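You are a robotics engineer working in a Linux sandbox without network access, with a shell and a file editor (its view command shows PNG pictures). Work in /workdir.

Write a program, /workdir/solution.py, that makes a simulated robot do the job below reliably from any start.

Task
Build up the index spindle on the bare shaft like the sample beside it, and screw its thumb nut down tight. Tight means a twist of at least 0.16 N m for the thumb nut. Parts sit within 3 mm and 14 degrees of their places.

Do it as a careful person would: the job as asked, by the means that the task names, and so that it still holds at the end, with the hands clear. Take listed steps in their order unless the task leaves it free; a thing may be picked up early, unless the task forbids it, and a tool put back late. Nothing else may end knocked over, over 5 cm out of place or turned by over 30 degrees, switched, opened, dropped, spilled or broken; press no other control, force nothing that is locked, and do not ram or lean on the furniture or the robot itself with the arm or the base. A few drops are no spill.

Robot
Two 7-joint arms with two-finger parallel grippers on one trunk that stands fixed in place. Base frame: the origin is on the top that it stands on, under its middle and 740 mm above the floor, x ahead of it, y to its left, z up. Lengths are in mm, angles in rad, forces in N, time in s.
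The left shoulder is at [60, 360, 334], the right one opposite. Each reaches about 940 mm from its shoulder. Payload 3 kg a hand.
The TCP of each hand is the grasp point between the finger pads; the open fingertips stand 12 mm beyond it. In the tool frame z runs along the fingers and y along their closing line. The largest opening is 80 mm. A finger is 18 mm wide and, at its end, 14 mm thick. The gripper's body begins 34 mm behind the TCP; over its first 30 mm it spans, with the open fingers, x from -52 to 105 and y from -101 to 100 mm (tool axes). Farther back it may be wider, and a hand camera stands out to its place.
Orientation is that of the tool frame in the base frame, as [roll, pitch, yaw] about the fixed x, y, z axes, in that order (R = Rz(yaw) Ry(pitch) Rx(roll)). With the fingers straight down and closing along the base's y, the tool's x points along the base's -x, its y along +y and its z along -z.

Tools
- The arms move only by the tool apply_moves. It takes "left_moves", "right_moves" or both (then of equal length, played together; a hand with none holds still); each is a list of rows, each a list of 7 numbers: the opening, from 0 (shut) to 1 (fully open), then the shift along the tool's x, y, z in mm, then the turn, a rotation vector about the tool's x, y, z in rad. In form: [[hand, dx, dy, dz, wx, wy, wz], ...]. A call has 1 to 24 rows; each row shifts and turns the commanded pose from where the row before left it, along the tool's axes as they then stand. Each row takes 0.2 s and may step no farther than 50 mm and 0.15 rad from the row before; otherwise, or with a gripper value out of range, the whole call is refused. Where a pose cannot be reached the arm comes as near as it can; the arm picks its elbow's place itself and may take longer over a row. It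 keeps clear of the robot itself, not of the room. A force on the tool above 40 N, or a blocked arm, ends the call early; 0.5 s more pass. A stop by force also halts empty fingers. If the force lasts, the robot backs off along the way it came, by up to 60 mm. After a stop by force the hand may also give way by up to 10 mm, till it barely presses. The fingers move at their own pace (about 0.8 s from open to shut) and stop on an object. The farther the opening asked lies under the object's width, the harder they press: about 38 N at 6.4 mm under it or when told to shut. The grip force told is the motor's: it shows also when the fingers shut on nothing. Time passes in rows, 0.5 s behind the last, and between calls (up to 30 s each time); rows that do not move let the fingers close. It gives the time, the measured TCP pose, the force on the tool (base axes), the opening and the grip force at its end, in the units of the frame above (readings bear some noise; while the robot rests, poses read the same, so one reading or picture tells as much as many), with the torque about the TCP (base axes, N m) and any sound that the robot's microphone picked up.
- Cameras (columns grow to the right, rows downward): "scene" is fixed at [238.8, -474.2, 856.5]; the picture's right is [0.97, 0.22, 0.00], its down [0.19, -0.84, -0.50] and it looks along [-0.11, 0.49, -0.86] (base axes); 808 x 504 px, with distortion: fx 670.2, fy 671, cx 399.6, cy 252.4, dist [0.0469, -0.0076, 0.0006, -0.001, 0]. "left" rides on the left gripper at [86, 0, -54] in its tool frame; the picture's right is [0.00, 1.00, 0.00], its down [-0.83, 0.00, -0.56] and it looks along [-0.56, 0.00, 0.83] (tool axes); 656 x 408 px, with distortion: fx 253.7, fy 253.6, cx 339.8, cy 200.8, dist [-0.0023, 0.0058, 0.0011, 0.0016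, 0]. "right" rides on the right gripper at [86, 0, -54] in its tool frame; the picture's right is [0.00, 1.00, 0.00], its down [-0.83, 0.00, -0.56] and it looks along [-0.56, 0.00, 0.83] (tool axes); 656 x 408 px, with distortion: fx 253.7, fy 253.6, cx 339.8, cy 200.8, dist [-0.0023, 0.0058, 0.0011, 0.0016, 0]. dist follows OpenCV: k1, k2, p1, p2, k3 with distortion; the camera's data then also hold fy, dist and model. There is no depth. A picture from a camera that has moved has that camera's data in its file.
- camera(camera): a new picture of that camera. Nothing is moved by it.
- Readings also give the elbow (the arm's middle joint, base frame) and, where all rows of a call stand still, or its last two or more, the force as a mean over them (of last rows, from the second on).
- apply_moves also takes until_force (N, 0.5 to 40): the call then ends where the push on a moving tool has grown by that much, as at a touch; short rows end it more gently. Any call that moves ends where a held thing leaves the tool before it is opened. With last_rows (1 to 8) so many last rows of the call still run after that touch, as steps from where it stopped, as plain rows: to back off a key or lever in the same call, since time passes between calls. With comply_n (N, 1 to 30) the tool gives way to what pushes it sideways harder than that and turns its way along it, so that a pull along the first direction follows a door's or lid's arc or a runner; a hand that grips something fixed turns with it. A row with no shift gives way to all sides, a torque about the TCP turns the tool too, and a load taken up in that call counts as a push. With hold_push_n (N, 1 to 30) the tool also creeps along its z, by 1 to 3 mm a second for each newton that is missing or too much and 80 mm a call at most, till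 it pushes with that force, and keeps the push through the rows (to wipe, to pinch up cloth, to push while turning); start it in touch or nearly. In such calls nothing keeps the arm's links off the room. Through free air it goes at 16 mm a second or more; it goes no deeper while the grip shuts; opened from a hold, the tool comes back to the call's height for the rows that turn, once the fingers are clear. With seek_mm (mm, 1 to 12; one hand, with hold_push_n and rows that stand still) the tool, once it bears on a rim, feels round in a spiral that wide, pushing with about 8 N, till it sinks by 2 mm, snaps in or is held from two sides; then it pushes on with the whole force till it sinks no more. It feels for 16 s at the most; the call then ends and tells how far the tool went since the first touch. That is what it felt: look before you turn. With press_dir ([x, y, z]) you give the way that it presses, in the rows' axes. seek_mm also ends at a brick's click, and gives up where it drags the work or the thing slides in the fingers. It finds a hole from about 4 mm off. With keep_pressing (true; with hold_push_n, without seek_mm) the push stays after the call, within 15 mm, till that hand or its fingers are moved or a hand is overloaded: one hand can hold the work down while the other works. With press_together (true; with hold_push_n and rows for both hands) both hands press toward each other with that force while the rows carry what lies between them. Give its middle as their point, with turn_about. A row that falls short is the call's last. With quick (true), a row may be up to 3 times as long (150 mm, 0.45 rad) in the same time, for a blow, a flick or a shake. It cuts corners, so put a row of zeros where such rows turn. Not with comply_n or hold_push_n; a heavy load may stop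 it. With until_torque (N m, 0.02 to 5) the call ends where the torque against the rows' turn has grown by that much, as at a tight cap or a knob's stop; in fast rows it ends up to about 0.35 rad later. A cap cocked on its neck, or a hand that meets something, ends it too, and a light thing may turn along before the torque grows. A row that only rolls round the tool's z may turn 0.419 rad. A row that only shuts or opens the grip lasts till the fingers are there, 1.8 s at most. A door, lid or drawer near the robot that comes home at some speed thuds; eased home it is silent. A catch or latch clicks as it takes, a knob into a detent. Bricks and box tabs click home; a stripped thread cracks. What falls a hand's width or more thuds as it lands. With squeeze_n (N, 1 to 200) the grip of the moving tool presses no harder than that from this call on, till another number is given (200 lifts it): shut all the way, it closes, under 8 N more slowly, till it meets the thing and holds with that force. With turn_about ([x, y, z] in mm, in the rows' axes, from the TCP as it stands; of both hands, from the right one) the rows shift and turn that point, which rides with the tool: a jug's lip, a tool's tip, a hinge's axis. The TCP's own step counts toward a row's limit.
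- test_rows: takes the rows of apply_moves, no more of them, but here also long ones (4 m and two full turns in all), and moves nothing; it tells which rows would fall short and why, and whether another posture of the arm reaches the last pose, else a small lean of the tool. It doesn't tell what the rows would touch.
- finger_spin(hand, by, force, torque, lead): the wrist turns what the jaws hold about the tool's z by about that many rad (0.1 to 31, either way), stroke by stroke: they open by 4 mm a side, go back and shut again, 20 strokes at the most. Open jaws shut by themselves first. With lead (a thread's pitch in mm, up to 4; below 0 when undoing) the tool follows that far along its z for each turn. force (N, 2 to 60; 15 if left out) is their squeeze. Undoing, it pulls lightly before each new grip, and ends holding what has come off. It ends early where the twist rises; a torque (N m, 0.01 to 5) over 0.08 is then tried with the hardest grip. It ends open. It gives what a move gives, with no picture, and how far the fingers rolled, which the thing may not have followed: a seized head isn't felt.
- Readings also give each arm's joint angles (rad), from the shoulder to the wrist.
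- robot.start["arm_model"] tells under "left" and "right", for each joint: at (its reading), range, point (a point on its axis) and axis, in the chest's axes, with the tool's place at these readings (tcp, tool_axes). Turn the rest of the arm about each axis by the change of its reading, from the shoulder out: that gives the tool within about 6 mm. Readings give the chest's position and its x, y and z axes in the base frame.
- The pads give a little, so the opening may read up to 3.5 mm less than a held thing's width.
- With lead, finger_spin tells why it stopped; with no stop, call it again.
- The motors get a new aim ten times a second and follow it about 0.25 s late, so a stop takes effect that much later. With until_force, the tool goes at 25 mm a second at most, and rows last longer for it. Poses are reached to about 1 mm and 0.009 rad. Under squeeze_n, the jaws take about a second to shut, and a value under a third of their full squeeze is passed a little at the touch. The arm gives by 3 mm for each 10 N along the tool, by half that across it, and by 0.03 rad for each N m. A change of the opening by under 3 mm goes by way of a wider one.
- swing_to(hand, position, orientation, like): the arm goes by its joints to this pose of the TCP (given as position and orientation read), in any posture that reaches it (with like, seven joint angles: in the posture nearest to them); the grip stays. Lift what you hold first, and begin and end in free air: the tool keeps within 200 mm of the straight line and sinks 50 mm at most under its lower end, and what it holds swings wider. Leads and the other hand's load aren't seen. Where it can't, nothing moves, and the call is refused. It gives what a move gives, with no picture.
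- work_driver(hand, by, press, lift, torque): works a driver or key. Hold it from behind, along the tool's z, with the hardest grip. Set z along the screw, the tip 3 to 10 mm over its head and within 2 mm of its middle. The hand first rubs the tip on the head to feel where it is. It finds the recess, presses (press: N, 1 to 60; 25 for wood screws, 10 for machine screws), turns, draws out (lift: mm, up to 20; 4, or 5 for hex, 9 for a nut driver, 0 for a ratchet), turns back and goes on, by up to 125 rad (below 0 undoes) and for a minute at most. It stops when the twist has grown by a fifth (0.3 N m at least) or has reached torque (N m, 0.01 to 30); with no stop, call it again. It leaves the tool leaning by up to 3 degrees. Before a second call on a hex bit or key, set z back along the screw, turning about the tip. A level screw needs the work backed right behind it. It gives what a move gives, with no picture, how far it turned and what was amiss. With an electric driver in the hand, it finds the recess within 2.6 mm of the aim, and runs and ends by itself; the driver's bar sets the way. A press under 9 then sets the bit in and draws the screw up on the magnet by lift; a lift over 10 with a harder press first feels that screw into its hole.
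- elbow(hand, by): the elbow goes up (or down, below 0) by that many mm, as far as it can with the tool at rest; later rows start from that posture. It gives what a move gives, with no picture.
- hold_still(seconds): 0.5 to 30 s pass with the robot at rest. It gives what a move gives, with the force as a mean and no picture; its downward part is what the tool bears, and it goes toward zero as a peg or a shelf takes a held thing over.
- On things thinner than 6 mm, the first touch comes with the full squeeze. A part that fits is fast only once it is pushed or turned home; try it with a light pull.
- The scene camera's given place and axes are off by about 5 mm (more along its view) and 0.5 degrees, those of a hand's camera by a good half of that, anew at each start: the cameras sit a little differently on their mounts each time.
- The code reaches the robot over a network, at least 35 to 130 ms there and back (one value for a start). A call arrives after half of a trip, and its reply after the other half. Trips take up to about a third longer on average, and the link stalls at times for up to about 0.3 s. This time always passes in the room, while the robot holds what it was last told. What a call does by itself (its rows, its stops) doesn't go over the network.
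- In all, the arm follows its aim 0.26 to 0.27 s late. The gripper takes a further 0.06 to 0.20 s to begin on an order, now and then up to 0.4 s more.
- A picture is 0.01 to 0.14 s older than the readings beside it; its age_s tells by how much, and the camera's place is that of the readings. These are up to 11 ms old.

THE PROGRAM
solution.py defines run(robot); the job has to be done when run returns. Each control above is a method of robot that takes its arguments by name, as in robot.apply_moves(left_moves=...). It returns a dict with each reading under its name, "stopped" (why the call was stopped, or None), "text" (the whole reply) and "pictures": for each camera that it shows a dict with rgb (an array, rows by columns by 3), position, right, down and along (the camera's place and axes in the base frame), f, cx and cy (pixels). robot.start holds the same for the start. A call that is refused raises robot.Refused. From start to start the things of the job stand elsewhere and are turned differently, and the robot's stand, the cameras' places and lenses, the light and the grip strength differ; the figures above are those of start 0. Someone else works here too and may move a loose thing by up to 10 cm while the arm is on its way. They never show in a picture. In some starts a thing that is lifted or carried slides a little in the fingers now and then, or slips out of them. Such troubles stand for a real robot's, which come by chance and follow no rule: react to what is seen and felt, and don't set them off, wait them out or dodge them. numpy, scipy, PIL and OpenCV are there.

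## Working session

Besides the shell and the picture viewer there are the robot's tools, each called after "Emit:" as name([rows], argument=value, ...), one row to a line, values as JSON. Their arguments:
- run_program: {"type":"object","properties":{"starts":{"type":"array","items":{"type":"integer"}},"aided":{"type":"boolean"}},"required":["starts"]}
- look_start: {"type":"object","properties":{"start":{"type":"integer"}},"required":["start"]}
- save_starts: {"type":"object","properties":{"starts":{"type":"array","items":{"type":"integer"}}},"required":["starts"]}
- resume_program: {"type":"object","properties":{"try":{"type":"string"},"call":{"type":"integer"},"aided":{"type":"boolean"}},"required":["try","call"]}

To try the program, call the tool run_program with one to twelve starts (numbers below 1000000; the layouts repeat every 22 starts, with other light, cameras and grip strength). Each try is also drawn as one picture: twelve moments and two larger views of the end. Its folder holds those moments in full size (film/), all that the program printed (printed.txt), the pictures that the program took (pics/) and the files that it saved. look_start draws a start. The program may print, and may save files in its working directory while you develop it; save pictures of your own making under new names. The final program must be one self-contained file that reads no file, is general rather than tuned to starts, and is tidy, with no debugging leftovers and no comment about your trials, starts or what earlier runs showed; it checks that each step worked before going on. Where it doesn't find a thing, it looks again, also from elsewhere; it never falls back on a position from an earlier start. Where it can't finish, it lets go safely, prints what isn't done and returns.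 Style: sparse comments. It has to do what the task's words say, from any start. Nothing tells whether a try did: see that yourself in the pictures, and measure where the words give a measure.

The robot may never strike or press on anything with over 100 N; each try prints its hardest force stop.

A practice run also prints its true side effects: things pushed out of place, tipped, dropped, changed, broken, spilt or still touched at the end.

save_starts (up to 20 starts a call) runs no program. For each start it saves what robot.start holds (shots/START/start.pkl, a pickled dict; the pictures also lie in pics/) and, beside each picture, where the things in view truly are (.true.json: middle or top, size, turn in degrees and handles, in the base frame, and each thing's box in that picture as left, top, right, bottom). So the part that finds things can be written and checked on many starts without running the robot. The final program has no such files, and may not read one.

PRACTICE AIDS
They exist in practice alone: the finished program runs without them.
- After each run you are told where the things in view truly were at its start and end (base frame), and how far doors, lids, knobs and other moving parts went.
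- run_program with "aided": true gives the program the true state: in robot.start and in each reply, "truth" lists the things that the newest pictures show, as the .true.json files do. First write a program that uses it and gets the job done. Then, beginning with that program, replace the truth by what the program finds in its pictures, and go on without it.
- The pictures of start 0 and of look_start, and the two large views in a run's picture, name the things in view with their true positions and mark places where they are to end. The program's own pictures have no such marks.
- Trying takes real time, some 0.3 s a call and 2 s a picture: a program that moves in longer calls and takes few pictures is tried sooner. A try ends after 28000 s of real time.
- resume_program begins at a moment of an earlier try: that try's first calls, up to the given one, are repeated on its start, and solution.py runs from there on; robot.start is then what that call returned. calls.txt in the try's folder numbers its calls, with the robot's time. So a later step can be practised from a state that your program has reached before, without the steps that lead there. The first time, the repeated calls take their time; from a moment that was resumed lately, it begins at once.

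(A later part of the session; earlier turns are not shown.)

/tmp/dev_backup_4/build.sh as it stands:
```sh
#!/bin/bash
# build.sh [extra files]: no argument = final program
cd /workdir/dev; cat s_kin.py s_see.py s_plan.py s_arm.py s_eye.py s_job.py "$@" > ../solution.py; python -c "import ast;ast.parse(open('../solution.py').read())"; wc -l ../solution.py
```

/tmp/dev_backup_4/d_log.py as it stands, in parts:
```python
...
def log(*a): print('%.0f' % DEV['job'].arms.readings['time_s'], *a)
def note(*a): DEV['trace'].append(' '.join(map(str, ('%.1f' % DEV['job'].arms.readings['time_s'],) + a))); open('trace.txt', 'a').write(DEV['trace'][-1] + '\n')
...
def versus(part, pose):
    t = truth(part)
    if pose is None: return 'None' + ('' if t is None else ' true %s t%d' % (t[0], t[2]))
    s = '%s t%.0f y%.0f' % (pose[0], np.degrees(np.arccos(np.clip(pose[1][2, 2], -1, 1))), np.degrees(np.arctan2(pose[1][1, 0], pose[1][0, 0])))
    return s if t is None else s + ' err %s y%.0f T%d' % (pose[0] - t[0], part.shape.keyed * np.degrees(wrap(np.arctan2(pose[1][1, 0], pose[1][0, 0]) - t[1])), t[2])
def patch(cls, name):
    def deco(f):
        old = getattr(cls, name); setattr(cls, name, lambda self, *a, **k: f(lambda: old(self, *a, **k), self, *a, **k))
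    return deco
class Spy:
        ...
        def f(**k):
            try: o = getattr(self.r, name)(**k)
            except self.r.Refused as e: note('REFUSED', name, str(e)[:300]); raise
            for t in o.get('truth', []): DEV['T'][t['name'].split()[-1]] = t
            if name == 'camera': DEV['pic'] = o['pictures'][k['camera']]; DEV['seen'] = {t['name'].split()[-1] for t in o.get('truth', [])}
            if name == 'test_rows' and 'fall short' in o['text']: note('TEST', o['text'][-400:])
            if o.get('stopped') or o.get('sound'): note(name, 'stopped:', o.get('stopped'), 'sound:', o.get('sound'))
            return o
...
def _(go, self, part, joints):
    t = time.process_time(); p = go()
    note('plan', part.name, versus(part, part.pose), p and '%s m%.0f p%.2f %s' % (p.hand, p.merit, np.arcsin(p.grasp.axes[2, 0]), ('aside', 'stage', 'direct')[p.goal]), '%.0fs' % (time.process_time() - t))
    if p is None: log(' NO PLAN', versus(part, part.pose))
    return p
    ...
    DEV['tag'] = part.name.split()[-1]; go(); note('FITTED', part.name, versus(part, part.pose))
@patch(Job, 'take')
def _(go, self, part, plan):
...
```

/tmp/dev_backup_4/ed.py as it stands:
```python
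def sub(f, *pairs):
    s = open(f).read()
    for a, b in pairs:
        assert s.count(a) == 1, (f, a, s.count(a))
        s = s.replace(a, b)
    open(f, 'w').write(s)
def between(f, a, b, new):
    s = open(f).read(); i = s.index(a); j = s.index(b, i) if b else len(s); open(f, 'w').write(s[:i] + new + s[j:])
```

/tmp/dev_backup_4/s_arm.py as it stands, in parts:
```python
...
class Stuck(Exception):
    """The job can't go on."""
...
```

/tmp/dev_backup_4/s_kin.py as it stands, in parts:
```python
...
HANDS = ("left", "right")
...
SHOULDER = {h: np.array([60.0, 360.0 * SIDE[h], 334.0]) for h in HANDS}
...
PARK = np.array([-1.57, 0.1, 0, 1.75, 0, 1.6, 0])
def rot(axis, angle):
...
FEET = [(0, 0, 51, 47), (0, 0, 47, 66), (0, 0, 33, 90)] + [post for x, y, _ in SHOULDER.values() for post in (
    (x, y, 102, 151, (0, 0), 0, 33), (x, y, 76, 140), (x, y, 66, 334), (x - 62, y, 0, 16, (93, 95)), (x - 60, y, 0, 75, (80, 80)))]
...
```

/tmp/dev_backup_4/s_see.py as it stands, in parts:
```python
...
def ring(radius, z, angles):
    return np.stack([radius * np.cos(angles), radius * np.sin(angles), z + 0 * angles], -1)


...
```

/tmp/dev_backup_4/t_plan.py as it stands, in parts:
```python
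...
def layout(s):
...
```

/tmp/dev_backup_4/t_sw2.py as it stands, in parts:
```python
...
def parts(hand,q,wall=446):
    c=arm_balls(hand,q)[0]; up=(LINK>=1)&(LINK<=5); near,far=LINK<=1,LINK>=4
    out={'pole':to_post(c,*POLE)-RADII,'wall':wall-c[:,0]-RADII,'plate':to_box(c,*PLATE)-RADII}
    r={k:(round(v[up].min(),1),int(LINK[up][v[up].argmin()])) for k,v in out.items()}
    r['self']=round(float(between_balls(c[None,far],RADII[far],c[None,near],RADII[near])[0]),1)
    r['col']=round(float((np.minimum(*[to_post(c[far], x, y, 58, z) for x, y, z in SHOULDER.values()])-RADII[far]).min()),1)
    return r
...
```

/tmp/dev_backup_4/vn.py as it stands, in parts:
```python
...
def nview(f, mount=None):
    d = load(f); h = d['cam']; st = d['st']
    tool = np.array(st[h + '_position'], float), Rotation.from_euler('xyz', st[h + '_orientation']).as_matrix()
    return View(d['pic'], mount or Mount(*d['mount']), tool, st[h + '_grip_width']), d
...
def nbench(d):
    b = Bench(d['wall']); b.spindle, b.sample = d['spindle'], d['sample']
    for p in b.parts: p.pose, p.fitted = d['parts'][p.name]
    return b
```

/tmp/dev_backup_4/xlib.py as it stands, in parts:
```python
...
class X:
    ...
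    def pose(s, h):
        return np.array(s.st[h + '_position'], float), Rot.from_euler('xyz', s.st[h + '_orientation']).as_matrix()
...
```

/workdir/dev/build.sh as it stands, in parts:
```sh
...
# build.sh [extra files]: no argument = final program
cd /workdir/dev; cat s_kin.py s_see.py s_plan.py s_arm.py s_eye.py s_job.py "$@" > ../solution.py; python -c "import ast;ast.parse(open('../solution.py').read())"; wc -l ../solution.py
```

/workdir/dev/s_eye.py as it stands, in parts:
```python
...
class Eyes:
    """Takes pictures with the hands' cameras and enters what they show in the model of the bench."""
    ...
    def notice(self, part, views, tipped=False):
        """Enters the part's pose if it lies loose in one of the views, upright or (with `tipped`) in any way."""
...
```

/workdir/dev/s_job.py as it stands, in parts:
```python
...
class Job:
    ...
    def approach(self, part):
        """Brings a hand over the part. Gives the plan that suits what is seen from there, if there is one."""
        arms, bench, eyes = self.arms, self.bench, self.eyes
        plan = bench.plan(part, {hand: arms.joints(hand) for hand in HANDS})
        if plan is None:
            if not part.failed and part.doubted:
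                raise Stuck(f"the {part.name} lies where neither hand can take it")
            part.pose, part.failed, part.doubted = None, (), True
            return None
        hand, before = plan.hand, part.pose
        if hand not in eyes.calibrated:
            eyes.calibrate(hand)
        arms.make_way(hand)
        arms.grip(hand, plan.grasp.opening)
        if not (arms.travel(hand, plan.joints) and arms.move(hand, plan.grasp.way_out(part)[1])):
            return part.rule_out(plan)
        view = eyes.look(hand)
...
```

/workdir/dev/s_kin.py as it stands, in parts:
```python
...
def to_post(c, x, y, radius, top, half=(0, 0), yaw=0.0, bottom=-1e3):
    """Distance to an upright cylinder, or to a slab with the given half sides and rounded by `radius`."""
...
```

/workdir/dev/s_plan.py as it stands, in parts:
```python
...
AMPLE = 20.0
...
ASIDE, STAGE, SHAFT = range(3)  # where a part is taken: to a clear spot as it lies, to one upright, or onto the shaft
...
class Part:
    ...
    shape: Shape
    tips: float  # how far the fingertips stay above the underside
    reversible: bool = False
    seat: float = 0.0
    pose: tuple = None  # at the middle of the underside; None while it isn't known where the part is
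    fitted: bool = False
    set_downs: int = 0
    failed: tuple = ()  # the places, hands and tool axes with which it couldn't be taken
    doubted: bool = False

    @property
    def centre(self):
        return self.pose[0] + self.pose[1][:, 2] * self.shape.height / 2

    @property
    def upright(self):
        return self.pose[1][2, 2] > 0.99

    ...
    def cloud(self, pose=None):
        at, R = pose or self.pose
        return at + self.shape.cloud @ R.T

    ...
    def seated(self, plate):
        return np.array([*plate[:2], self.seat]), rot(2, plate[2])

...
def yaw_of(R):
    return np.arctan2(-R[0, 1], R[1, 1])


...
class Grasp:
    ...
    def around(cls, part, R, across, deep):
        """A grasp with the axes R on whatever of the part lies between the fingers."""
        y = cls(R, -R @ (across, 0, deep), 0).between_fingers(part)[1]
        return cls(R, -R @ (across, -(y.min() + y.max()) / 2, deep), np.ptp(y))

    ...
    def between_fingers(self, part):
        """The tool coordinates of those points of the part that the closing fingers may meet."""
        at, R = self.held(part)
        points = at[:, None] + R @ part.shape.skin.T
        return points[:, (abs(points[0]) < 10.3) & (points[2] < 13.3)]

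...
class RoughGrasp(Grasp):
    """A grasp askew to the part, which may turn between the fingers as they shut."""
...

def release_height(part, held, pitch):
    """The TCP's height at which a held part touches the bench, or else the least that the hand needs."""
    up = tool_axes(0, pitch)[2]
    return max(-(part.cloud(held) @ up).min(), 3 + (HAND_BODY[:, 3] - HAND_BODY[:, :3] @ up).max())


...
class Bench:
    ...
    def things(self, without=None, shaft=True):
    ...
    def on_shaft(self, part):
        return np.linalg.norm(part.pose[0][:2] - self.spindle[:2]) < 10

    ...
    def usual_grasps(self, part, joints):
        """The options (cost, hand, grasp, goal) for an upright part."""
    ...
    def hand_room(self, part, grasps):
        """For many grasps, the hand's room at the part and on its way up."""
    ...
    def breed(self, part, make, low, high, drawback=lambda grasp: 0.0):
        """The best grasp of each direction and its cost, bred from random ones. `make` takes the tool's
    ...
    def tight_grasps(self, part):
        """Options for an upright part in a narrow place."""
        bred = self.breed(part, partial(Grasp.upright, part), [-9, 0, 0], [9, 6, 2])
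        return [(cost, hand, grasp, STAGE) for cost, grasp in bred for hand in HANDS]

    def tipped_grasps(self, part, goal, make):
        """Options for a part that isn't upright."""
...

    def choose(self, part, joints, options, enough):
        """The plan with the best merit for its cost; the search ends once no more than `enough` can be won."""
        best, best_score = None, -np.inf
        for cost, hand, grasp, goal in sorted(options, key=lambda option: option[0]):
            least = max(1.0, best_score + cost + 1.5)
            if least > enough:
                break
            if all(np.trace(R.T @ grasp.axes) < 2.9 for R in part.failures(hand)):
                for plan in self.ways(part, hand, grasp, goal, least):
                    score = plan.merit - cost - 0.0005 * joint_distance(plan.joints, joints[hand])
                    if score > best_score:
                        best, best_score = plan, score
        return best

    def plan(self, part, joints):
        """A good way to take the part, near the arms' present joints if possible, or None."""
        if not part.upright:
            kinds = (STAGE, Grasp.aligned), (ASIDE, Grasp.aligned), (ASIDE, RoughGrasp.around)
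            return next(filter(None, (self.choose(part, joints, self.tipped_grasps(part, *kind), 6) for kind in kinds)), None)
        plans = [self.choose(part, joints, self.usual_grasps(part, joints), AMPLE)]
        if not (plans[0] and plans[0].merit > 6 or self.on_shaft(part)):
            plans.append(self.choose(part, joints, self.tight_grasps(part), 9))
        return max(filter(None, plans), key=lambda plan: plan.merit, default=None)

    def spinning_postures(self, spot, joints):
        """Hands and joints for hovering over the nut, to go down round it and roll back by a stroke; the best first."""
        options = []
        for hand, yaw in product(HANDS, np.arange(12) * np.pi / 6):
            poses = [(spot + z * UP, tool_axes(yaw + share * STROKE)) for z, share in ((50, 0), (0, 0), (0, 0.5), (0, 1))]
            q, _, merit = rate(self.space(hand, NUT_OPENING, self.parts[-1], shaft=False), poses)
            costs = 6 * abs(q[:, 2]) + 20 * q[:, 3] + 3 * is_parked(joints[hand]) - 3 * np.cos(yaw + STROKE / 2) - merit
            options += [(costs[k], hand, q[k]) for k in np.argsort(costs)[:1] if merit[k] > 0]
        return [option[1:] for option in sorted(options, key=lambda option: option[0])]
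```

```bash
cd /workdir/dev; export OMP_NUM_THREADS=1; cat > p_tmp.py <<'EOF'
from ed import *
sub('s_plan.py',
('''def release_height(part''', '''class Rake(Grasp):
    """The jaws wide open with the part beside one finger, which draws it out of a corner as they shut."""
    opening = 80.0

    @classmethod
    def beside(cls, part, R, across, deep, aside):
        grasp = cls.around(part, R, across, deep)
        return replace(grasp, offset=grasp.offset + np.clip(aside, -1, 1) * (37 - grasp.width / 2) * R[:, 1])

    def bite(self, part):
        x, _, z = -self.offset @ self.axes
        return min(6 - max(abs(x) - 9, z - 12), 9) if self.between_fingers(part)[2].min() > -30 else -2


def release_height(part'''),
('''    def choose(self, part''', '''    def raking_grasps(self, part):
        """Options for a part that the fingers can't get round."""
        bred = self.breed(part, partial(Rake.beside, part), [-13, 0, -1.5], [13, 16, 1.5])
        return [(cost, hand, grasp, ASIDE) for cost, grasp in bred for hand in HANDS]

    def choose(self, part'''))
EOF
python p_tmp.py; cat > t_rake.py <<'EOF'
from t_plan import *
J = {h: PARK.copy() for h in HANDS}
cases = [(81, 1, (130, -285.6), 73), (58, 2, (97.3, 278.5), 0), (71, 2, (149.1, 334.2), 0)]
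if len(sys.argv) > 1: cases = [(14, k, (60 + r * np.cos(a), -360 + r * np.sin(a)), 40) for k in map(int, sys.argv[1]) for r in (96, 100, 104, 110, 116) for a in (0.3, 1.2, 2.0) if not (k == 1 and r < 100)]
for s, k, xy, yaw in cases:
    b = layout(s % 22) or layout(s % 22 + 22); p = b.parts[k]
    for q in b.parts[:k]: q.pose = q.seated(b.spindle)
    p.pose = np.array([*xy, 0.]), rot(2, np.radians(yaw)); t = time.time()
    o = b.raking_grasps(p); t1 = time.time() - t; plan = b.choose(p, J, o, 6)
    g = plan.grasp if plan else min(o, key=lambda x: x[0])[2] if o else None
    print(s, p.name, np.round(xy), 'r %.0f' % np.hypot(xy[0] - 60, abs(xy[1]) - 360), len(o), plan and (plan.hand, round(plan.merit, 1)), g and ('yaw %.2f pitch %.2f' % (yaw_of(g.axes), g.pitch), (-g.offset @ g.axes).round(1), 'bite %.1f room %.1f' % (g.bite(p), b.hand_room(p, [g])[0])), '%.0f %.0fs' % (t1, time.time() - t), flush=True)
EOF
(timeout 550 python t_rake.py; timeout 400 python t_rake.py 1) > /tmp/l1.txt 2>&1 & timeout 550 python t_rake.py 20 > /tmp/l2.txt 2>&1; wait; cat /tmp/l1.txt /tmp/l2.txt
```

```text
81 disc [ 130. -286.] r 102 6 ('right', np.float64(4.5)) ('yaw 1.28 pitch 0.97', array([-4. , 25. , 14.9]), 'bite 3.1 room 2.2') 6 8s
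58 spacer [ 97. 278.] r 90 0 None None 4 4s
71 spacer [149. 334.] r 93 0 None None 4 4s
14 disc [ 156. -330.] r 100 0 None None 5 5s
14 disc [  96. -267.] r 100 0 None None 6 6s
14 disc [  18. -269.] r 100 0 None None 6 6s
14 disc [ 159. -329.] r 104 8 None ('yaw -0.06 pitch 1.00', array([ -8. , -22.9,  14.4]), 'bite 3.6 room 1.9') 6 6s
14 disc [  98. -263.] r 104 10 ('right', np.float64(2.6)) ('yaw 1.42 pitch 1.02', array([-9.8, 18.5, 13.9]), 'bite 4.1 room 1.3') 5 5s
14 disc [  17. -265.] r 104 0 None None 4 4s
14 disc [ 165. -327.] r 110 40 ('left', np.float64(6.1)) ('yaw 0.91 pitch 0.94', array([-5.7, 25. , 14.8]), 'bite 3.2 room 3.3') 6 7s
14 disc [ 100. -257.] r 110 24 ('left', np.float64(9.2)) ('yaw 0.67 pitch 0.90', array([ -4. , -25. ,  13.3]), 'bite 4.7 room 4.6') 6 7s
14 disc [  14. -260.] r 110 4 None ('yaw 1.52 pitch 1.02', array([-10.9, -25. ,  14.9]), 'bite 3.1 room 1.3') 6 6s
14 disc [ 171. -326.] r 116 76 ('left', np.float64(10.7)) ('yaw -2.36 pitch -0.56', array([  3.5, -25. ,  12.4]), 'bite 5.6 room 5.4') 6 7s
14 disc [ 102. -252.] r 116 62 ('left', np.float64(10.4)) ('yaw 0.66 pitch 0.91', array([ -8. , -25. ,  10.3]), 'bite 7.0 room 5.2') 6 7s
14 disc [  12. -255.] r 116 24 ('left', np.float64(2.1)) ('yaw -1.73 pitch -0.53', array([-3. , 14.7, 14.6]), 'bite 3.4 room 2.7') 6 8s
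14 spacer [ 152. -332.] r 96 0 None None 5 5s
14 spacer [  95. -271.] r 96 0 None None 5 5s
14 spacer [  20. -273.] r 96 0 None None 4 4s
14 spacer [ 156. -330.] r 100 0 None None 4 4s
14 spacer [  96. -267.] r 100 2 ('left', np.float64(2.0)) ('yaw 0.76 pitch 0.98', array([ -3.1, -25.9,  15.1]), 'bite 2.9 room 1.0') 5 5s
14 spacer [  18. -269.] r 100 0 None None 5 5s
14 spacer [ 159. -329.] r 104 12 None ('yaw -0.09 pitch 0.98', array([ -6.6, -25.9,  11.4]), 'bite 6.6 room 1.5') 5 6s
14 spacer [  98. -263.] r 104 8 ('left', np.float64(4.5)) ('yaw 0.66 pitch 0.94', array([ -4.2, -25.9,  13. ]), 'bite 5.0 room 2.3') 5 6s
14 spacer [  17. -265.] r 104 0 None None 3 3s
14 spacer [ 165. -327.] r 110 46 ('left', np.float64(10.7)) ('yaw 0.85 pitch 0.91', array([-4.1, 25.9, 13.8]), 'bite 4.2 room 5.3') 3 4s
14 spacer [ 100. -257.] r 110 26 ('left', np.float64(6.9)) ('yaw 0.70 pitch 0.95', array([ -7.6, -25.9,  10. ]), 'bite 7.4 room 3.5') 5 6s
14 spacer [  14. -260.] r 110 6 None ('yaw 1.52 pitch 1.02', array([-10.1, -24.8,  14.9]), 'bite 3.1 room 1.5') 5 5s
14 spacer [ 171. -326.] r 116 76 ('left', np.float64(11.5)) ('yaw 0.70 pitch 0.92', array([-7.6, 25.9, 10. ]), 'bite 7.4 room 5.8') 5 7s
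14 spacer [ 102. -252.] r 116 80 ('left', np.float64(11.8)) ('yaw 0.75 pitch 0.90', array([ -6.9, -25.9,  10.2]), 'bite 7.8 room 5.4') 6 6s
14 spacer [  12. -255.] r 116 32 None ('yaw 1.58 pitch 0.87', array([ -3.2, -25.9,  14. ]), 'bite 4.0 room 4.8') 4 7s
14 pulley [ 152. -332.] r 96 0 None None 6 6s
14 pulley [  95. -271.] r 96 0 None None 6 6s
14 pulley [  20. -273.] r 96 0 None None 5 5s
14 pulley [ 156. -330.] r 100 0 None None 5 5s
14 pulley [  96. -267.] r 100 0 None None 6 6s
14 pulley [  18. -269.] r 100 0 None None 5 5s
14 pulley [ 159. -329.] r 104 6 None ('yaw 0.02 pitch 0.99', array([ -2.6, -17.8,  14.5]), 'bite 3.5 room 1.8') 4 4s
14 pulley [  98. -263.] r 104 14 ('right', np.float64(5.2)) ('yaw 1.16 pitch 1.05', array([ -9.2, -17.8,  14.5]), 'bite 3.5 room 2.6') 4 4s
14 pulley [  17. -265.] r 104 0 None None 4 4s
14 pulley [ 165. -327.] r 110 58 ('left', np.float64(10.1)) ('yaw -2.31 pitch -0.56', array([ -5.9, -17.8,  14.3]), 'bite 3.7 room 5.0') 4 5s
14 pulley [ 100. -257.] r 110 28 ('left', np.float64(9.3)) ('yaw 0.91 pitch 0.99', array([ -6.5, -17.8,  13.8]), 'bite 4.2 room 4.7') 5 5s
14 pulley [  14. -260.] r 110 0 None None 5 5s
14 pulley [ 171. -326.] r 116 82 ('left', np.float64(10.9)) ('yaw 0.89 pitch 0.93', array([-3.2, 17.8, 11.2]), 'bite 6.8 room 5.4') 7 7s
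14 pulley [ 102. -252.] r 116 86 ('right', np.float64(10.0)) ('yaw 1.52 pitch 0.96', array([-6.7, 17.8,  9.9]), 'bite 8.1 room 5.0') 5 5s
14 pulley [  12. -255.] r 116 28 ('left', np.float64(7.6)) ('yaw -1.78 pitch -0.53', array([-8.9, 13.4, 15.1]), 'bite 2.9 room 4.1') 4 5s
```

```bash
cd /workdir/dev; export OMP_NUM_THREADS=1; cat > t_near.py <<'EOF'
from t_plan import *
REAL = FEET[:1] + [post for x, y, _ in SHOULDER.values() for post in ((x, y, 72, 140), (x - 66, y, 0, 16, (90, 93)))]
rng = np.random.default_rng(0); tot = np.zeros((5, 4)); n = 0
for s in range(22):
    b = layout(s) or layout(s + 22)
    if b is None: continue
    n += 1; row = []
    for k, p in enumerate(b.parts):
        at, R = p.pose; things = b.things(p) + REAL; rs = []
        for _ in range(500):
            a = at + ring(rng.uniform(50, 100), 0, rng.uniform(0, 6.283)); c = p.cloud((a, R))
            if min(to_post(c, *t).min() for t in things) > 2 and c[:, 0].max() < 446 and c[:, 0].min() > -50: rs.append(np.hypot(a[0] - 60, abs(a[1]) - 360))
        rs = np.array(rs); f = [np.mean(rs < r) for r in (96, 103, 110, 125)]; tot[k] += f; row.append('%s %2.0f/%2.0f' % (p.name[0], 100 * f[1], 100 * f[3]))
        p.pose = p.seated(b.spindle)
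    print(s, *row)
print(100 * tot / n)
EOF
python t_near.py
```

```text
0 p  1/ 8 d  0/ 6 s  0/ 0 f  2/16 t  0/ 0
1 p  0/ 0 d  0/ 0 s  0/ 0 f  4/18 t  5/19
2 p  0/ 0 d  0/ 0 s  2/13 f  0/ 1 t  0/ 0
3 p  0/ 0 d  0/ 8 s  8/22 f  0/ 4 t  0/ 0
4 p  1/15 d  0/ 0 s  0/ 0 f  0/ 0 t  0/ 0
5 p  0/ 0 d  0/ 0 s 12/32 f  0/13 t  0/ 6
6 p  0/ 0 d  0/ 0 s  0/ 8 f  2/12 t  0/13
7 p  0/ 0 d  0/ 0 s  0/ 0 f  0/ 2 t  0/ 0
8 p  0/ 0 d  0/ 5 s  0/ 0 f  0/ 0 t  0/ 3
9 p  1/13 d  0/ 9 s  0/ 0 f  0/ 0 t  0/ 0
10 p  0/ 0 d  0/ 0 s  0/ 0 f  0/ 5 t  0/ 0
11 p  0/ 2 d  0/ 0 s  0/ 0 f  0/11 t  0/ 0
12 p  0/ 0 d  0/ 2 s  0/ 0 f  0/ 0 t  0/ 0
13 p  0/ 0 d  1/18 s  0/ 0 f  0/ 0 t  0/ 0
14 p  0/ 0 d  0/ 0 s  2/13 f  0/ 0 t  0/ 0
15 p  0/ 0 d  0/10 s  0/14 f  1/16 t  0/ 0
16 p  0/ 8 d  0/ 0 s  0/ 0 f  0/ 0 t  0/ 0
17 p  0/ 0 d  0/ 0 s  2/23 f  0/ 6 t  0/ 0
19 p  0/ 0 d  0/ 0 s  0/ 0 f  0/ 0 t  3/13
20 p  3/13 d  0/ 0 s  0/ 0 f  0/ 0 t  7/21
21 p  0/ 0 d  0/ 0 s  4/12 f  0/ 0 t  1/11
[[0.09 0.33 0.67 2.81]
 [0.   0.07 0.73 2.72]
 [0.77 1.47 2.97 6.52]
 [0.21 0.42 1.24 4.97]
 [0.38 0.77 1.3  4.1 ]]
```

```bash
cd /workdir/dev; export OMP_NUM_THREADS=1; cat > p_tmp.py <<'EOF'
from ed import *
between('s_plan.py', '    def plan(self, part, joints):', '    def spinning_postures', '''    def plan(self, part, joints):
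        """A good way to take the part, near the arms' present joints if possible, or None."""
        choose = partial(self.choose, part, joints)
        if part.upright:
            plan = choose(self.usual_grasps(part, joints), AMPLE)
            if self.on_shaft(part) or plan and plan.merit > 6:
                return plan
            plan = max(filter(None, (plan, choose(self.tight_grasps(part), 9))), key=lambda plan: plan.merit, default=None)
        else:
            kinds = (STAGE, Grasp.aligned), (ASIDE, Grasp.aligned), (ASIDE, RoughGrasp.around)
            plan = next(filter(None, (choose(self.tipped_grasps(part, *kind), 6) for kind in kinds)), None)
        return plan or (None if self.on_shaft(part) else choose(self.raking_grasps(part), 6))

''')
sub('d_log.py', ("('aside', 'stage', 'direct')[p.goal]), '%.0fs'", "type(p.grasp).__name__ + ' ' + ('aside', 'stage', 'direct')[p.goal]), '%.0fs'"),
("    if p is None: log(' NO PLAN'", "    if p and isinstance(p.grasp, Rake): log(' RAKE', versus(part, part.pose), p.hand, round(p.merit, 1))\n    if p is None: log(' NO PLAN'"),
("@patch(Job, 'take')", """@patch(Job, 'way_for')
def _(go, self, part, plan):
    r = go(); note(' way', r and [p[0].round().tolist() for p in r]); return r
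@patch(Job, 'take')"""))
EOF
python p_tmp.py; cat > t_rake2.py <<'EOF'
from vn import *
np.set_printoptions(suppress=True, precision=1, linewidth=200)
for f in sorted(glob.glob('../runs/036_start69/p*flag_find.pkl'))[-1:] + ['../runs/036_start81/p020_disc_find.pkl']:
    v, d = nview(f); b = nbench(d); p = next(q for q in b.parts if q.name.endswith(d['part'])); e = Eyes(None, b); print(e.notice(p, [v], True), p.pose[0], p.pose[1][2, 2])
    J = {h: np.array(d['st'][h + '_joint angles']) for h in HANDS}
    for _ in range(3):
        t = time.time(); plan = b.plan(p, J); print(plan and (plan.hand, plan.merit, type(plan.grasp), plan.goal, plan.grasp.pitch, plan.grasp.bite(p), -plan.grasp.offset @ plan.grasp.axes), time.time() - t)
EOF
python t_rake2.py; ./build.sh d_log.py
```

```text
True [ 27.1 260.5  13.8] -0.9999999769732543
None 29.84872031211853
None 24.326929569244385
None 22.52068257331848
True [ 129.7 -285.2   -0. ] 0.9999999999999999
('left', np.float64(2.6402903919093443), <class 'vn.Rake'>, 0, np.float64(0.9806791584008424), np.float64(4.401849045288909), array([ -5.6, -25. ,  13.6])) 12.906200647354126
('left', np.float64(4.15659847277718), <class 'vn.Rake'>, 0, np.float64(0.9647659239951265), np.float64(3.849582935356775), array([ -4.2, -25. ,  14.2])) 18.47692584991455
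None 14.211884021759033
1866 ../solution.py
```

```bash
cd /workdir/dev; cat > p_tmp.py <<'EOF'
from ed import *
sub('s_plan.py', ("    doubted: bool = False\n", "    dead_ends: int = 0  # how often no way to take it was found\n"))
sub('s_job.py', ("""            if not part.failed and part.doubted:
                raise Stuck(f"the {part.name} lies where neither hand can take it")
            part.pose, part.failed, part.doubted = None, (), True
""", """            part.pose, part.failed, part.dead_ends = None, (), part.dead_ends + 1
            if part.dead_ends > 5:
                raise Stuck(f"the {part.name} lies where neither hand can take it")
"""))
EOF
python p_tmp.py; ./build.sh d_log.py
```

```text
1866 ../solution.py
```

Emit:
run_program(starts=[81,86,80,82,87,88,89,90,91,92,93,94], aided=true)

```text
start 81: the program ran to its end; ended at 824 s after 414 calls; force stops 0; side effects: none; picture: runs/037_start81/film.png
truly, at the start (base frame, mm): toothed pulley middle [248.0, -106.0, 10.0], turned 121.0 degrees; slotted disc middle [202.0, -258.0, 7.0], turned 169.0 degrees; shaft spacer middle [-2.0, 205.0, 7.0], turned -86.0 degrees; sensor flag middle [159.0, 198.0, 7.0], turned 129.0 degrees; thumb nut middle [283.0, 14.0, 7.0], turned -164.0 degrees; spindle base middle [155.0, 100.0, 56.0], turned -90.0 degrees
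truly, at the end (base frame, mm): toothed pulley middle [154.0, 100.0, 46.0], turned -91.0 degrees; slotted disc middle [154.0, 100.0, 63.0], turned -91.0 degrees; shaft spacer middle [154.0, 100.0, 77.0], turned -88.0 degrees; sensor flag middle [162.0, 100.0, 90.0], turned -91.0 degrees; thumb nut middle [154.0, 100.0, 105.0], turned -156.0 degrees; spindle base middle [154.0, 100.0, 56.0], turned -91.0 degrees
49 survey [154.8  99.9] 179.9 [254.6 359.5] 446.0 pdsft missing []
306  thread disc True tries 2
353  RULED OUT spacer approach 1506 None
783  spin right True 16 strokes 0.03
814  twists True [0.16, 0.25, 0.19, 0.23, 0.2, 0.15, 0.17, 0.13, 0.09, 0.06, -0.01, 0.0, 0.11, 0.22, 0.28] grip 27.8
819 TIGHT [154.5 100.1  97.5] t0 y180 err [ 0.5  0.1 -0.5] y0 T0
The spindle is built and its thumb nut is tight.

start 86: the program ran to its end; ended at 724 s after 379 calls; force stops 0; side effects: none; picture: runs/037_start86/film.png
truly, at the start (base frame, mm): toothed pulley middle [120.0, -210.0, 10.0], turned -8.0 degrees; slotted disc middle [179.0, -86.0, 7.0], turned -10.0 degrees; shaft spacer middle [68.0, 67.0, 7.0], turned -48.0 degrees; sensor flag middle [235.0, -2.0, 7.0], turned 128.0 degrees; thumb nut middle [158.0, 218.0, 7.0], turned 11.0 degrees; spindle base middle [155.0, 100.0, 56.0], turned -90.0 degrees
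truly, at the end (base frame, mm): toothed pulley middle [155.0, 99.0, 46.0], turned -90.0 degrees; slotted disc middle [155.0, 100.0, 63.0], turned -90.0 degrees; shaft spacer middle [155.0, 99.0, 77.0], turned 171.0 degrees; sensor flag middle [163.0, 100.0, 90.0], turned -90.0 degrees; thumb nut middle [155.0, 100.0, 105.0], turned 21.0 degrees; spindle base middle [155.0, 100.0, 56.0], turned -90.0 degrees
49 survey [154.7  99.9] 180.0 [254.3 359.8] 446.0 pdsft missing []
134  moved pulley [ 120.5 -209.7    0. ] [  77.6 -154.7    0. ] t0 y-91 err [0.6 0.3 0. ] y0 T0
186  SLIPPED at [320.5  40.7 102.5] 0.1
192  FIND pulley 1 views [321.6  41.3   0. ] t0 y156 err [-0.4  0.3  0. ] y-3 T0
493  slid [ 0.5 -0.1  3.4] [154.7  99.7 123.2] t1 y177 err [0.7 0.3 0.2] y0 T1
695  spin right True 16 strokes 0.03
714  twists True [0.2, 0.17, 0.27] grip 40.1
719 TIGHT [154.7  99.8  97.3] t0 y-180 err [-0.3 -0.2 -0.7] y-0 T0
The spindle is built and its thumb nut is tight.

start 80: the program ran to its end; ended at 974 s after 477 calls; force stops 0; side effects: none; picture: runs/037_start80/film.png
truly, at the start (base frame, mm): toothed pulley middle [36.0, 140.0, 10.0], turned 62.0 degrees; slotted disc middle [283.0, -147.0, 7.0], turned 66.0 degrees; shaft spacer middle [55.0, 204.0, 7.0], turned 51.0 degrees; sensor flag middle [228.0, 176.0, 7.0], turned -144.0 degrees; thumb nut middle [193.0, -103.0, 7.0], turned -13.0 degrees; spindle base middle [155.0, 50.0, 56.0], turned -90.0 degrees
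truly, at the end (base frame, mm): toothed pulley middle [155.0, 49.0, 46.0], turned -89.0 degrees; slotted disc middle [155.0, 49.0, 63.0], turned -88.0 degrees; shaft spacer middle [155.0, 49.0, 77.0], turned 50.0 degrees; sensor flag middle [163.0, 49.0, 90.0], turned -89.0 degrees; thumb nut middle [155.0, 49.0, 105.0], turned -6.0 degrees; spindle base middle [155.0, 49.0, 56.0], turned -90.0 degrees
50 survey [154.8  50.1] 180.0 [254.7 310. ] 446.0 pdsft missing []
93  moved pulley [ 35.8 141.1   0. ] [ 23.4 137.3   6.5] t20 y-55 err [-12.6  -2.7   6.5] y-27 T0
127  moved pulley [ 23.4 137.3   6.5] [ 35.4 140.5   0. ] t0 y-28 err [-0.6  0.5  0. ] y0 T0
179  SLIPPED at [ 62.2 140.4 148.7] 0.0
186  FIND pulley 1 views [ 60.3 141.3   0. ] t0 y-14 err [0.3 0.3 0. ] y0 T0
219  SLIPPED at [213.   48.7 146.6] 0.2
232  FIND pulley 2 views [144.5 274.6   0. ] t0 y-77 err [ 0.5 -1.4  0. ] y1 T0
260  RULED OUT pulley way_for 1530 None
397  SLIPPED at [235.2  19.  146.8] 0.2
403  FIND pulley 1 views [219.7  39.6  -0. ] t0 y-124 err [-0.3  0.6 -0. ] y-4 T0
943  spin right True 16 strokes -0.04
964  twists True [0.15, 0.22, 0.21, 0.29] grip 35.7
970 TIGHT [155.1  49.6  97.2] t0 y-180 err [ 0.1  0.6 -0.8] y-0 T0
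The spindle is built and its thumb nut is tight.

start 82: the program ran to its end; ended at 1006 s after 497 calls; force stops 0; side effects: none; picture: runs/037_start82/film.png
truly, at the start (base frame, mm): toothed pulley middle [180.0, -204.0, 10.0], turned 160.0 degrees; slotted disc middle [342.0, -143.0, 7.0], turned -21.0 degrees; shaft spacer middle [231.0, 89.0, 7.0], turned -28.0 degrees; sensor flag middle [211.0, 170.0, 7.0], turned -46.0 degrees; thumb nut middle [96.0, -143.0, 7.0], turned -30.0 degrees; spindle base middle [155.0, 0.0, 56.0], turned -90.0 degrees
truly, at the end (base frame, mm): toothed pulley middle [154.0, 0.0, 46.0], turned -92.0 degrees; slotted disc middle [154.0, 0.0, 63.0], turned -92.0 degrees; shaft spacer middle [154.0, 0.0, 77.0], turned -28.0 degrees; sensor flag middle [162.0, -1.0, 90.0], turned -94.0 degrees; thumb nut middle [155.0, 0.0, 105.0], turned 136.0 degrees; spindle base middle [155.0, 0.0, 56.0], turned -91.0 degrees
52 survey [154.7   0. ] 179.9 [254.8 260. ] 448.0 pdsft missing []
151  SLIPPED at [ 178.9 -204.9   49.2] 7.1
163  FIND pulley 1 views [ 177.5 -199.1    0. ] t0 y69 err [-0.5 -0.1  0. ] y-1 T0
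183  moved pulley [ 177.5 -199.1    0. ] [  92.2 -226.6    0. ] t0 y82 err [0.2 0.4 0. ] y1 T0
558  slid [-0.  -0.2  3.3] [155.4   1.4 121.5] t2 y178 err [1.4 0.5 5.5] y-3 T7
561  SLIPPED at [153.7  -0.3 135.5] 0.0
570  FIND flag 1 views [154.8  -0.1  84.1] t0 y177 err [-0.2 -0.6  1.1] y0 T0
624  SLIPPED at [ 109.1 -143.2   64.6] 0.0
631  FIND thumb nut 1 views [110.8 -97.3   0. ] t0 y37 err [-0.2 -0.3 -7. ] y0 T180
648  moved thumb nut [110.8 -97.3   0. ] [110.5 -97.6  14. ] t180 y-176 err [-0.5 -0.6  7. ] y-0 T180
706  set down thumb nut None true [300.   9.  14.] t90
714  FIND thumb nut 1 views [301.7   3.   13.6] t86 y14 err [ 1.7 -6.  -0.4] y-0 T90
763  set down thumb nut [302.8  -2.3   0. ] t0 y6 err [-0.2  0.7  0. ] y-0 T0
972  spin left True 16 strokes 0.04
996  twists True [0.16, 0.21, 0.18, 0.25, 0.27] grip 22.0
1001 TIGHT [154.5  -0.3  97.3] t0 y179 err [-0.5 -0.3 -0.7] y0 T0
The spindle is built and its thumb nut is tight.

start 87: the program ran to its end; ended at 646 s after 355 calls; force stops 0; side effects: none; picture: runs/037_start87/film.png
truly, at the start (base frame, mm): toothed pulley middle [292.0, 65.0, 10.0], turned 138.0 degrees; slotted disc middle [191.0, -25.0, 7.0], turned 131.0 degrees; shaft spacer middle [56.0, 228.0, 7.0], turned 83.0 degrees; sensor flag middle [295.0, 198.0, 7.0], turned 112.0 degrees; thumb nut middle [114.0, -182.0, 7.0], turned -63.0 degrees; spindle base middle [155.0, 100.0, 56.0], turned -90.0 degrees
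truly, at the end (base frame, mm): toothed pulley middle [155.0, 100.0, 46.0], turned -91.0 degrees; slotted disc middle [155.0, 100.0, 63.0], turned -89.0 degrees; shaft spacer middle [155.0, 100.0, 77.0], turned 122.0 degrees; sensor flag middle [162.0, 100.0, 90.0], turned -92.0 degrees; thumb nut middle [155.0, 100.0, 105.0], turned 29.0 degrees; spindle base middle [155.0, 100.0, 56.0], turned -90.0 degrees
48 survey [154.7 100. ] 180.0 [254.9 359.8] 446.0 pdsft missing []
618  spin right True 16 strokes 0.02
635  twists True [0.22, 0.25] grip 43.6
640 TIGHT [154.5  99.9  97.3] t0 y180 err [-0.5 -0.1 -0.7] y-0 T0
The spindle is built and its thumb nut is tight.

start 88: the program ran to its end; ended at 748 s after 447 calls; force stops 0; side effects: none; picture: runs/037_start88/film.png
truly, at the start (base frame, mm): toothed pulley middle [57.0, -216.0, 10.0], turned -58.0 degrees; slotted disc middle [145.0, -199.0, 7.0], turned -67.0 degrees; shaft spacer middle [285.0, 166.0, 7.0], turned 31.0 degrees; sensor flag middle [96.0, 197.0, 7.0], turned 161.0 degrees; thumb nut middle [199.0, 137.0, 7.0], turned 13.0 degrees; spindle base middle [155.0, 0.0, 56.0], turned -90.0 degrees
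truly, at the end (base frame, mm): toothed pulley middle [155.0, 0.0, 46.0], turned 90.0 degrees; slotted disc middle [155.0, 0.0, 63.0], turned -87.0 degrees; shaft spacer middle [155.0, 0.0, 77.0], turned 81.0 degrees; sensor flag middle [162.0, 0.0, 90.0], turned -92.0 degrees; thumb nut middle [155.0, 0.0, 105.0], turned 22.0 degrees; spindle base middle [155.0, 0.0, 56.0], turned -90.0 degrees
50 survey [154.8  -0.1] 180.0 [255.  259.9] 446.0 pdsft missing []
200  SLIPPED at [234.3 -19.2 146. ] 0.0
208  FIND pulley 1 views [276.1 -26.4   0. ] t0 y-125 err [ 0.1 -0.4  0. ] y1 T0
229  SLIPPED at [276.2 -26.9 145.1] 6.3
248  FIND pulley 3 views [ 216.8 -143.8    0. ] t0 y95 err [  0.8   0.2 -10. ] y-178 T180
401  SLIPPED at [207.9  67.3  45.7] 12.0
410  FIND spacer 1 views [214.7  72.    0. ] t0 y-89 err [-0.3  0.   0. ] y-0 T0
467  SLIPPED at [ 99.6 204.  142.5] 0.0
476  FIND flag 1 views [109.  199.1  -0. ] t0 y91 err [ 0.1  0.1 -0. ] y0 T0
716  spin right True 16 strokes 0.01
738  twists True [0.21, 0.17, 0.2, 0.19, 0.27] grip 29.0
743 TIGHT [155.    0.1  97.4] t0 y179 err [ 0.   0.1 -0.6] y-0 T0
The spindle is built and its thumb nut is tight.

start 89: the program ran to its end; ended at 667 s after 374 calls; force stops 0; side effects: none; picture: runs/037_start89/film.png
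truly, at the start (base frame, mm): toothed pulley middle [235.0, 69.0, 10.0], turned 19.0 degrees; slotted disc middle [347.0, -16.0, 7.0], turned 33.0 degrees; shaft spacer middle [187.0, -174.0, 7.0], turned -140.0 degrees; sensor flag middle [159.0, 214.0, 7.0], turned -68.0 degrees; thumb nut middle [130.0, -229.0, 7.0], turned 86.0 degrees; spindle base middle [155.0, 0.0, 56.0], turned -90.0 degrees
truly, at the end (base frame, mm): toothed pulley middle [155.0, 0.0, 46.0], turned -90.0 degrees; slotted disc middle [155.0, 0.0, 63.0], turned -90.0 degrees; shaft spacer middle [155.0, 0.0, 77.0], turned -140.0 degrees; sensor flag middle [163.0, 0.0, 90.0], turned -91.0 degrees; thumb nut middle [155.0, 0.0, 105.0], turned 13.0 degrees; spindle base middle [155.0, 0.0, 56.0], turned -90.0 degrees
52 survey [154.7  -0.2] 179.9 [254.7 259.8] 448.0 pdsft missing []
123  thread pulley True tries 2
628  spin left True 16 strokes -0.04
656  twists True [0.01, 0.07, 0.07, 0.08, 0.11, 0.14, 0.2, 0.15, 0.22, 0.2, 0.26] grip 31.7
662 TIGHT [155.2  -0.1  97. ] t0 y-180 err [ 0.2 -0.1 -1. ] y-0 T0
The spindle is built and its thumb nut is tight.

start 90: the program ran to its end; ended at 712 s after 392 calls; force stops 0; side effects: none; picture: runs/037_start90/film.png
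truly, at the start (base frame, mm): toothed pulley middle [221.0, -146.0, 10.0], turned 48.0 degrees; slotted disc middle [269.0, 90.0, 7.0], turned 66.0 degrees; shaft spacer middle [144.0, 191.0, 7.0], turned 148.0 degrees; sensor flag middle [201.0, 182.0, 7.0], turned -84.0 degrees; thumb nut middle [290.0, -41.0, 7.0], turned 3.0 degrees; spindle base middle [155.0, 50.0, 56.0], turned -90.0 degrees
truly, at the end (base frame, mm): toothed pulley middle [155.0, 50.0, 46.0], turned -93.0 degrees; slotted disc middle [155.0, 50.0, 63.0], turned -90.0 degrees; shaft spacer middle [155.0, 50.0, 77.0], turned -132.0 degrees; sensor flag middle [163.0, 50.0, 90.0], turned -90.0 degrees; thumb nut middle [155.0, 50.0, 105.0], turned 9.0 degrees; spindle base middle [155.0, 50.0, 56.0], turned -90.0 degrees
56 survey [155.  50.] 180.0 [254.9 309.9] 446.0 pdsft missing []
216  thread pulley True tries 2
262  RULED OUT disc approach 1512 None
268  FIND disc 1 views [316.8  20.   -0. ] t0 y-24 err [-0.2 -0.  -0. ] y-1 T0
309  SLIPPED at [262.7  30.5 143.5] 0.0
316  FIND disc 1 views [262.1  29.5  -0. ] t0 y-83 err [ 0.1 -0.5 -0. ] y-0 T0
342  SLIPPED at [254.5  41.5  66.7] 0.0
349  FIND disc 1 views [261.2  33.3  -0. ] t0 y-73 err [ 0.2  0.3 -0. ] y0 T0
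675  spin right True 16 strokes -0.04
701  twists True [0.15, 0.16, 0.2, 0.18, 0.18, 0.22, 0.24, 0.24] grip 36.8
707 TIGHT [155.   49.9  96.9] t0 y-180 err [-0.  -0.1 -1.1] y-0 T0
The spindle is built and its thumb nut is tight.

start 91: the program ran to its end; ended at 848 s after 436 calls; force stops 0; side effects: none; picture: runs/037_start91/film.png
truly, at the start (base frame, mm): toothed pulley middle [221.0, -138.0, 10.0], turned 60.0 degrees; slotted disc middle [178.0, -212.0, 7.0], turned 89.0 degrees; shaft spacer middle [174.0, 244.0, 7.0], turned 160.0 degrees; sensor flag middle [41.0, 146.0, 7.0], turned 148.0 degrees; thumb nut middle [313.0, 43.0, 7.0], turned 121.0 degrees; spindle base middle [155.0, 100.0, 56.0], turned -90.0 degrees
truly, at the end (base frame, mm): toothed pulley middle [154.0, 100.0, 46.0], turned -90.0 degrees; slotted disc middle [154.0, 100.0, 63.0], turned -90.0 degrees; shaft spacer middle [154.0, 100.0, 77.0], turned 158.0 degrees; sensor flag middle [162.0, 100.0, 90.0], turned -89.0 degrees; thumb nut middle [155.0, 100.0, 105.0], turned -148.0 degrees; spindle base middle [155.0, 100.0, 56.0], turned -90.0 degrees
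49 survey [154.8 100. ] 180.0 [255.  359.9] 446.0 pdsft missing []
151  SLIPPED at [257.  -24.8  49.6] 0.0
162  FIND pulley 1 views [232.1 -81.8   0. ] t0 y-30 err [-0.9  0.2  0. ] y4 T0
552  SLIPPED at [279.6 -39.6  88.3] 0.2
559  FIND flag 1 views [269.1 -52.8  -0. ] t0 y-25 err [-0.2 -0.4 -0. ] y0 T0
648  slid [0.1 0.  3.7] [155.3 100.8 121.6] t1 y-12 err [ 0.3 -0.2 -0.4] y-0 T1
811  spin right True 16 strokes -0.01
838  twists True [0.02, 0.04, 0.08, 0.07, 0.11, 0.16, 0.18, 0.17, 0.22, 0.24, 0.28] grip 36.1
844 TIGHT [154.4 100.1  97.4] t0 y180 err [-0.6  0.1 -0.6] y0 T0
The spindle is built and its thumb nut is tight.

start 92: the program ran to its end; ended at 568 s after 342 calls; force stops 0; side effects: none; picture: runs/037_start92/film.png
truly, at the start (base frame, mm): toothed pulley middle [162.0, 201.0, 10.0], turned -155.0 degrees; slotted disc middle [157.0, -146.0, 7.0], turned 127.0 degrees; shaft spacer middle [119.0, -11.0, 7.0], turned 54.0 degrees; sensor flag middle [254.0, 131.0, 7.0], turned 64.0 degrees; thumb nut middle [320.0, -44.0, 7.0], turned 131.0 degrees; spindle base middle [155.0, 100.0, 56.0], turned -90.0 degrees
truly, at the end (base frame, mm): toothed pulley middle [155.0, 100.0, 46.0], turned -91.0 degrees; slotted disc middle [155.0, 100.0, 63.0], turned -91.0 degrees; shaft spacer middle [155.0, 100.0, 77.0], turned 54.0 degrees; sensor flag middle [162.0, 100.0, 90.0], turned -90.0 degrees; thumb nut middle [155.0, 100.0, 105.0], turned -140.0 degrees; spindle base middle [155.0, 100.0, 56.0], turned -90.0 degrees
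48 survey [154.9  99.9] 180.0 [254.7 359.5] 446.0 pdsft missing []
521  spin right True 16 strokes 0.02
558  twists True [0.02, 0.02, 0.03, 0.05, 0.1, 0.09, 0.1, 0.12, 0.18, 0.22, 0.22, 0.14, 0.14, 0.16, 0.14, 0.05, 0.02, 0.02, 0.14, 0.15, 0.25, 0.25] grip 28.1
563 TIGHT [154.8  99.8  96.9] t0 y180 err [-0.2 -0.2 -1.1] y0 T0
The spindle is built and its thumb nut is tight.

start 93: the program ran to its end; ended at 941 s after 475 calls; force stops 1, the hardest at 40 N; side effects: none; picture: runs/037_start93/film.png
truly, at the start (base frame, mm): toothed pulley middle [310.0, -59.0, 10.0], turned 65.0 degrees; slotted disc middle [112.0, -129.0, 7.0], turned -115.0 degrees; shaft spacer middle [162.0, 255.0, 7.0], turned 71.0 degrees; sensor flag middle [-2.0, 180.0, 7.0], turned 135.0 degrees; thumb nut middle [30.0, -165.0, 7.0], turned -174.0 degrees; spindle base middle [155.0, 0.0, 56.0], turned -90.0 degrees
truly, at the end (base frame, mm): toothed pulley middle [155.0, 0.0, 46.0], turned -91.0 degrees; slotted disc middle [155.0, 0.0, 63.0], turned -91.0 degrees; shaft spacer middle [155.0, 0.0, 77.0], turned -1.0 degrees; sensor flag middle [163.0, -1.0, 90.0], turned -96.0 degrees; thumb nut middle [155.0, 0.0, 105.0], turned -167.0 degrees; spindle base middle [155.0, 0.0, 56.0], turned -90.0 degrees
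52 survey [154.9   0.1] 179.9 [254.9 260. ] 448.0 pdsft missing []
158  SLIPPED at [310.3 -59.4  49.3] 14.4
168  FIND pulley 1 views [311.1 -65.4   0. ] t0 y-28 err [ 0.1 -0.4  0. ] y7 T0
217  moved disc [ 112.2 -130.9    0. ] [ 106. -224.    0.] t0 y145 err [ 0. -0.  0.] y1 T0
354  SLIPPED at [280.5   1.1 147.8] 0.2
361  FIND spacer 1 views [269.9  25.2   0. ] t0 y77 err [-0.1  0.2 -7. ] y0 T180
488  RULED OUT flag deliver 1570 None
632  SLIPPED at [319.   41.2  45.9] 0.0
641  FIND flag 1 views [318.5  37.3  -0. ] t0 y-36 err [ 0.  0. -0.] y0 T0
907  spin left True 16 strokes 0.0
931  twists True [0.09, 0.17, 0.18, 0.19, 0.17, 0.26] grip 24.0
936 TIGHT [154.9  -0.2  97. ] t0 y180 err [-0.1 -0.2 -1. ] y0 T0
The spindle is built and its thumb nut is tight.

start 94: the program ran to its end; ended at 1035 s after 502 calls; force stops 0; side effects: none; picture: runs/037_start94/film.png
truly, at the start (base frame, mm): toothed pulley middle [128.0, -78.0, 10.0], turned 15.0 degrees; slotted disc middle [261.0, 2.0, 7.0], turned -18.0 degrees; shaft spacer middle [15.0, 212.0, 7.0], turned -134.0 degrees; sensor flag middle [78.0, 214.0, 7.0], turned -102.0 degrees; thumb nut middle [54.0, -192.0, 7.0], turned 73.0 degrees; spindle base middle [155.0, 100.0, 56.0], turned -90.0 degrees
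truly, at the end (base frame, mm): toothed pulley middle [155.0, 100.0, 46.0], turned -95.0 degrees; slotted disc middle [155.0, 100.0, 63.0], turned -90.0 degrees; shaft spacer middle [155.0, 100.0, 77.0], turned -136.0 degrees; sensor flag middle [163.0, 100.0, 90.0], turned -91.0 degrees; thumb nut middle [155.0, 100.0, 105.0], turned -119.0 degrees; spindle base middle [155.0, 100.0, 56.0], turned -90.0 degrees
47 survey [154.9 100. ] 180.1 [254.7 359.9] 446.0 pdsft missing []
304  SLIPPED at [ 66.1 190.2 145.5] 0.0
314  FIND flag 1 views [ 53.8 141.1  -0. ] t0 y-156 err [-6.2 -2.9 -7. ] y178 T180
323  moved flag [ 53.8 141.1  -0. ] [ 53.2 140.9  13.8] t180 y-154 err [-6.8 -3.1  6.8] y-180 T180
399  set down flag [281.3   8.5  13.8] t180 y45 err [5.3 5.5 6.8] y-180 T180
506  set down flag [284.3   1.5  12.1] t90 y110 err [-8.7  3.5 -3.9] y91 T90
553  set down flag [279.1   3.2   0. ] t0 y108 err [-0.5 -0.4  0. ] y-0 T0
696  RULED OUT thumb nut way_for 1530 None
998  spin right True 17 strokes -0.01
1026  twists True [0.18, 0.17, 0.17, 0.19, 0.12, 0.05, 0.01, 0.07, 0.19, 0.21, 0.28] grip 36.1
1030 TIGHT [155.   99.8  97.1] t0 y-180 err [-0.  -0.2 -0.9] y0 T0
The spindle is built and its thumb nut is tight.
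```

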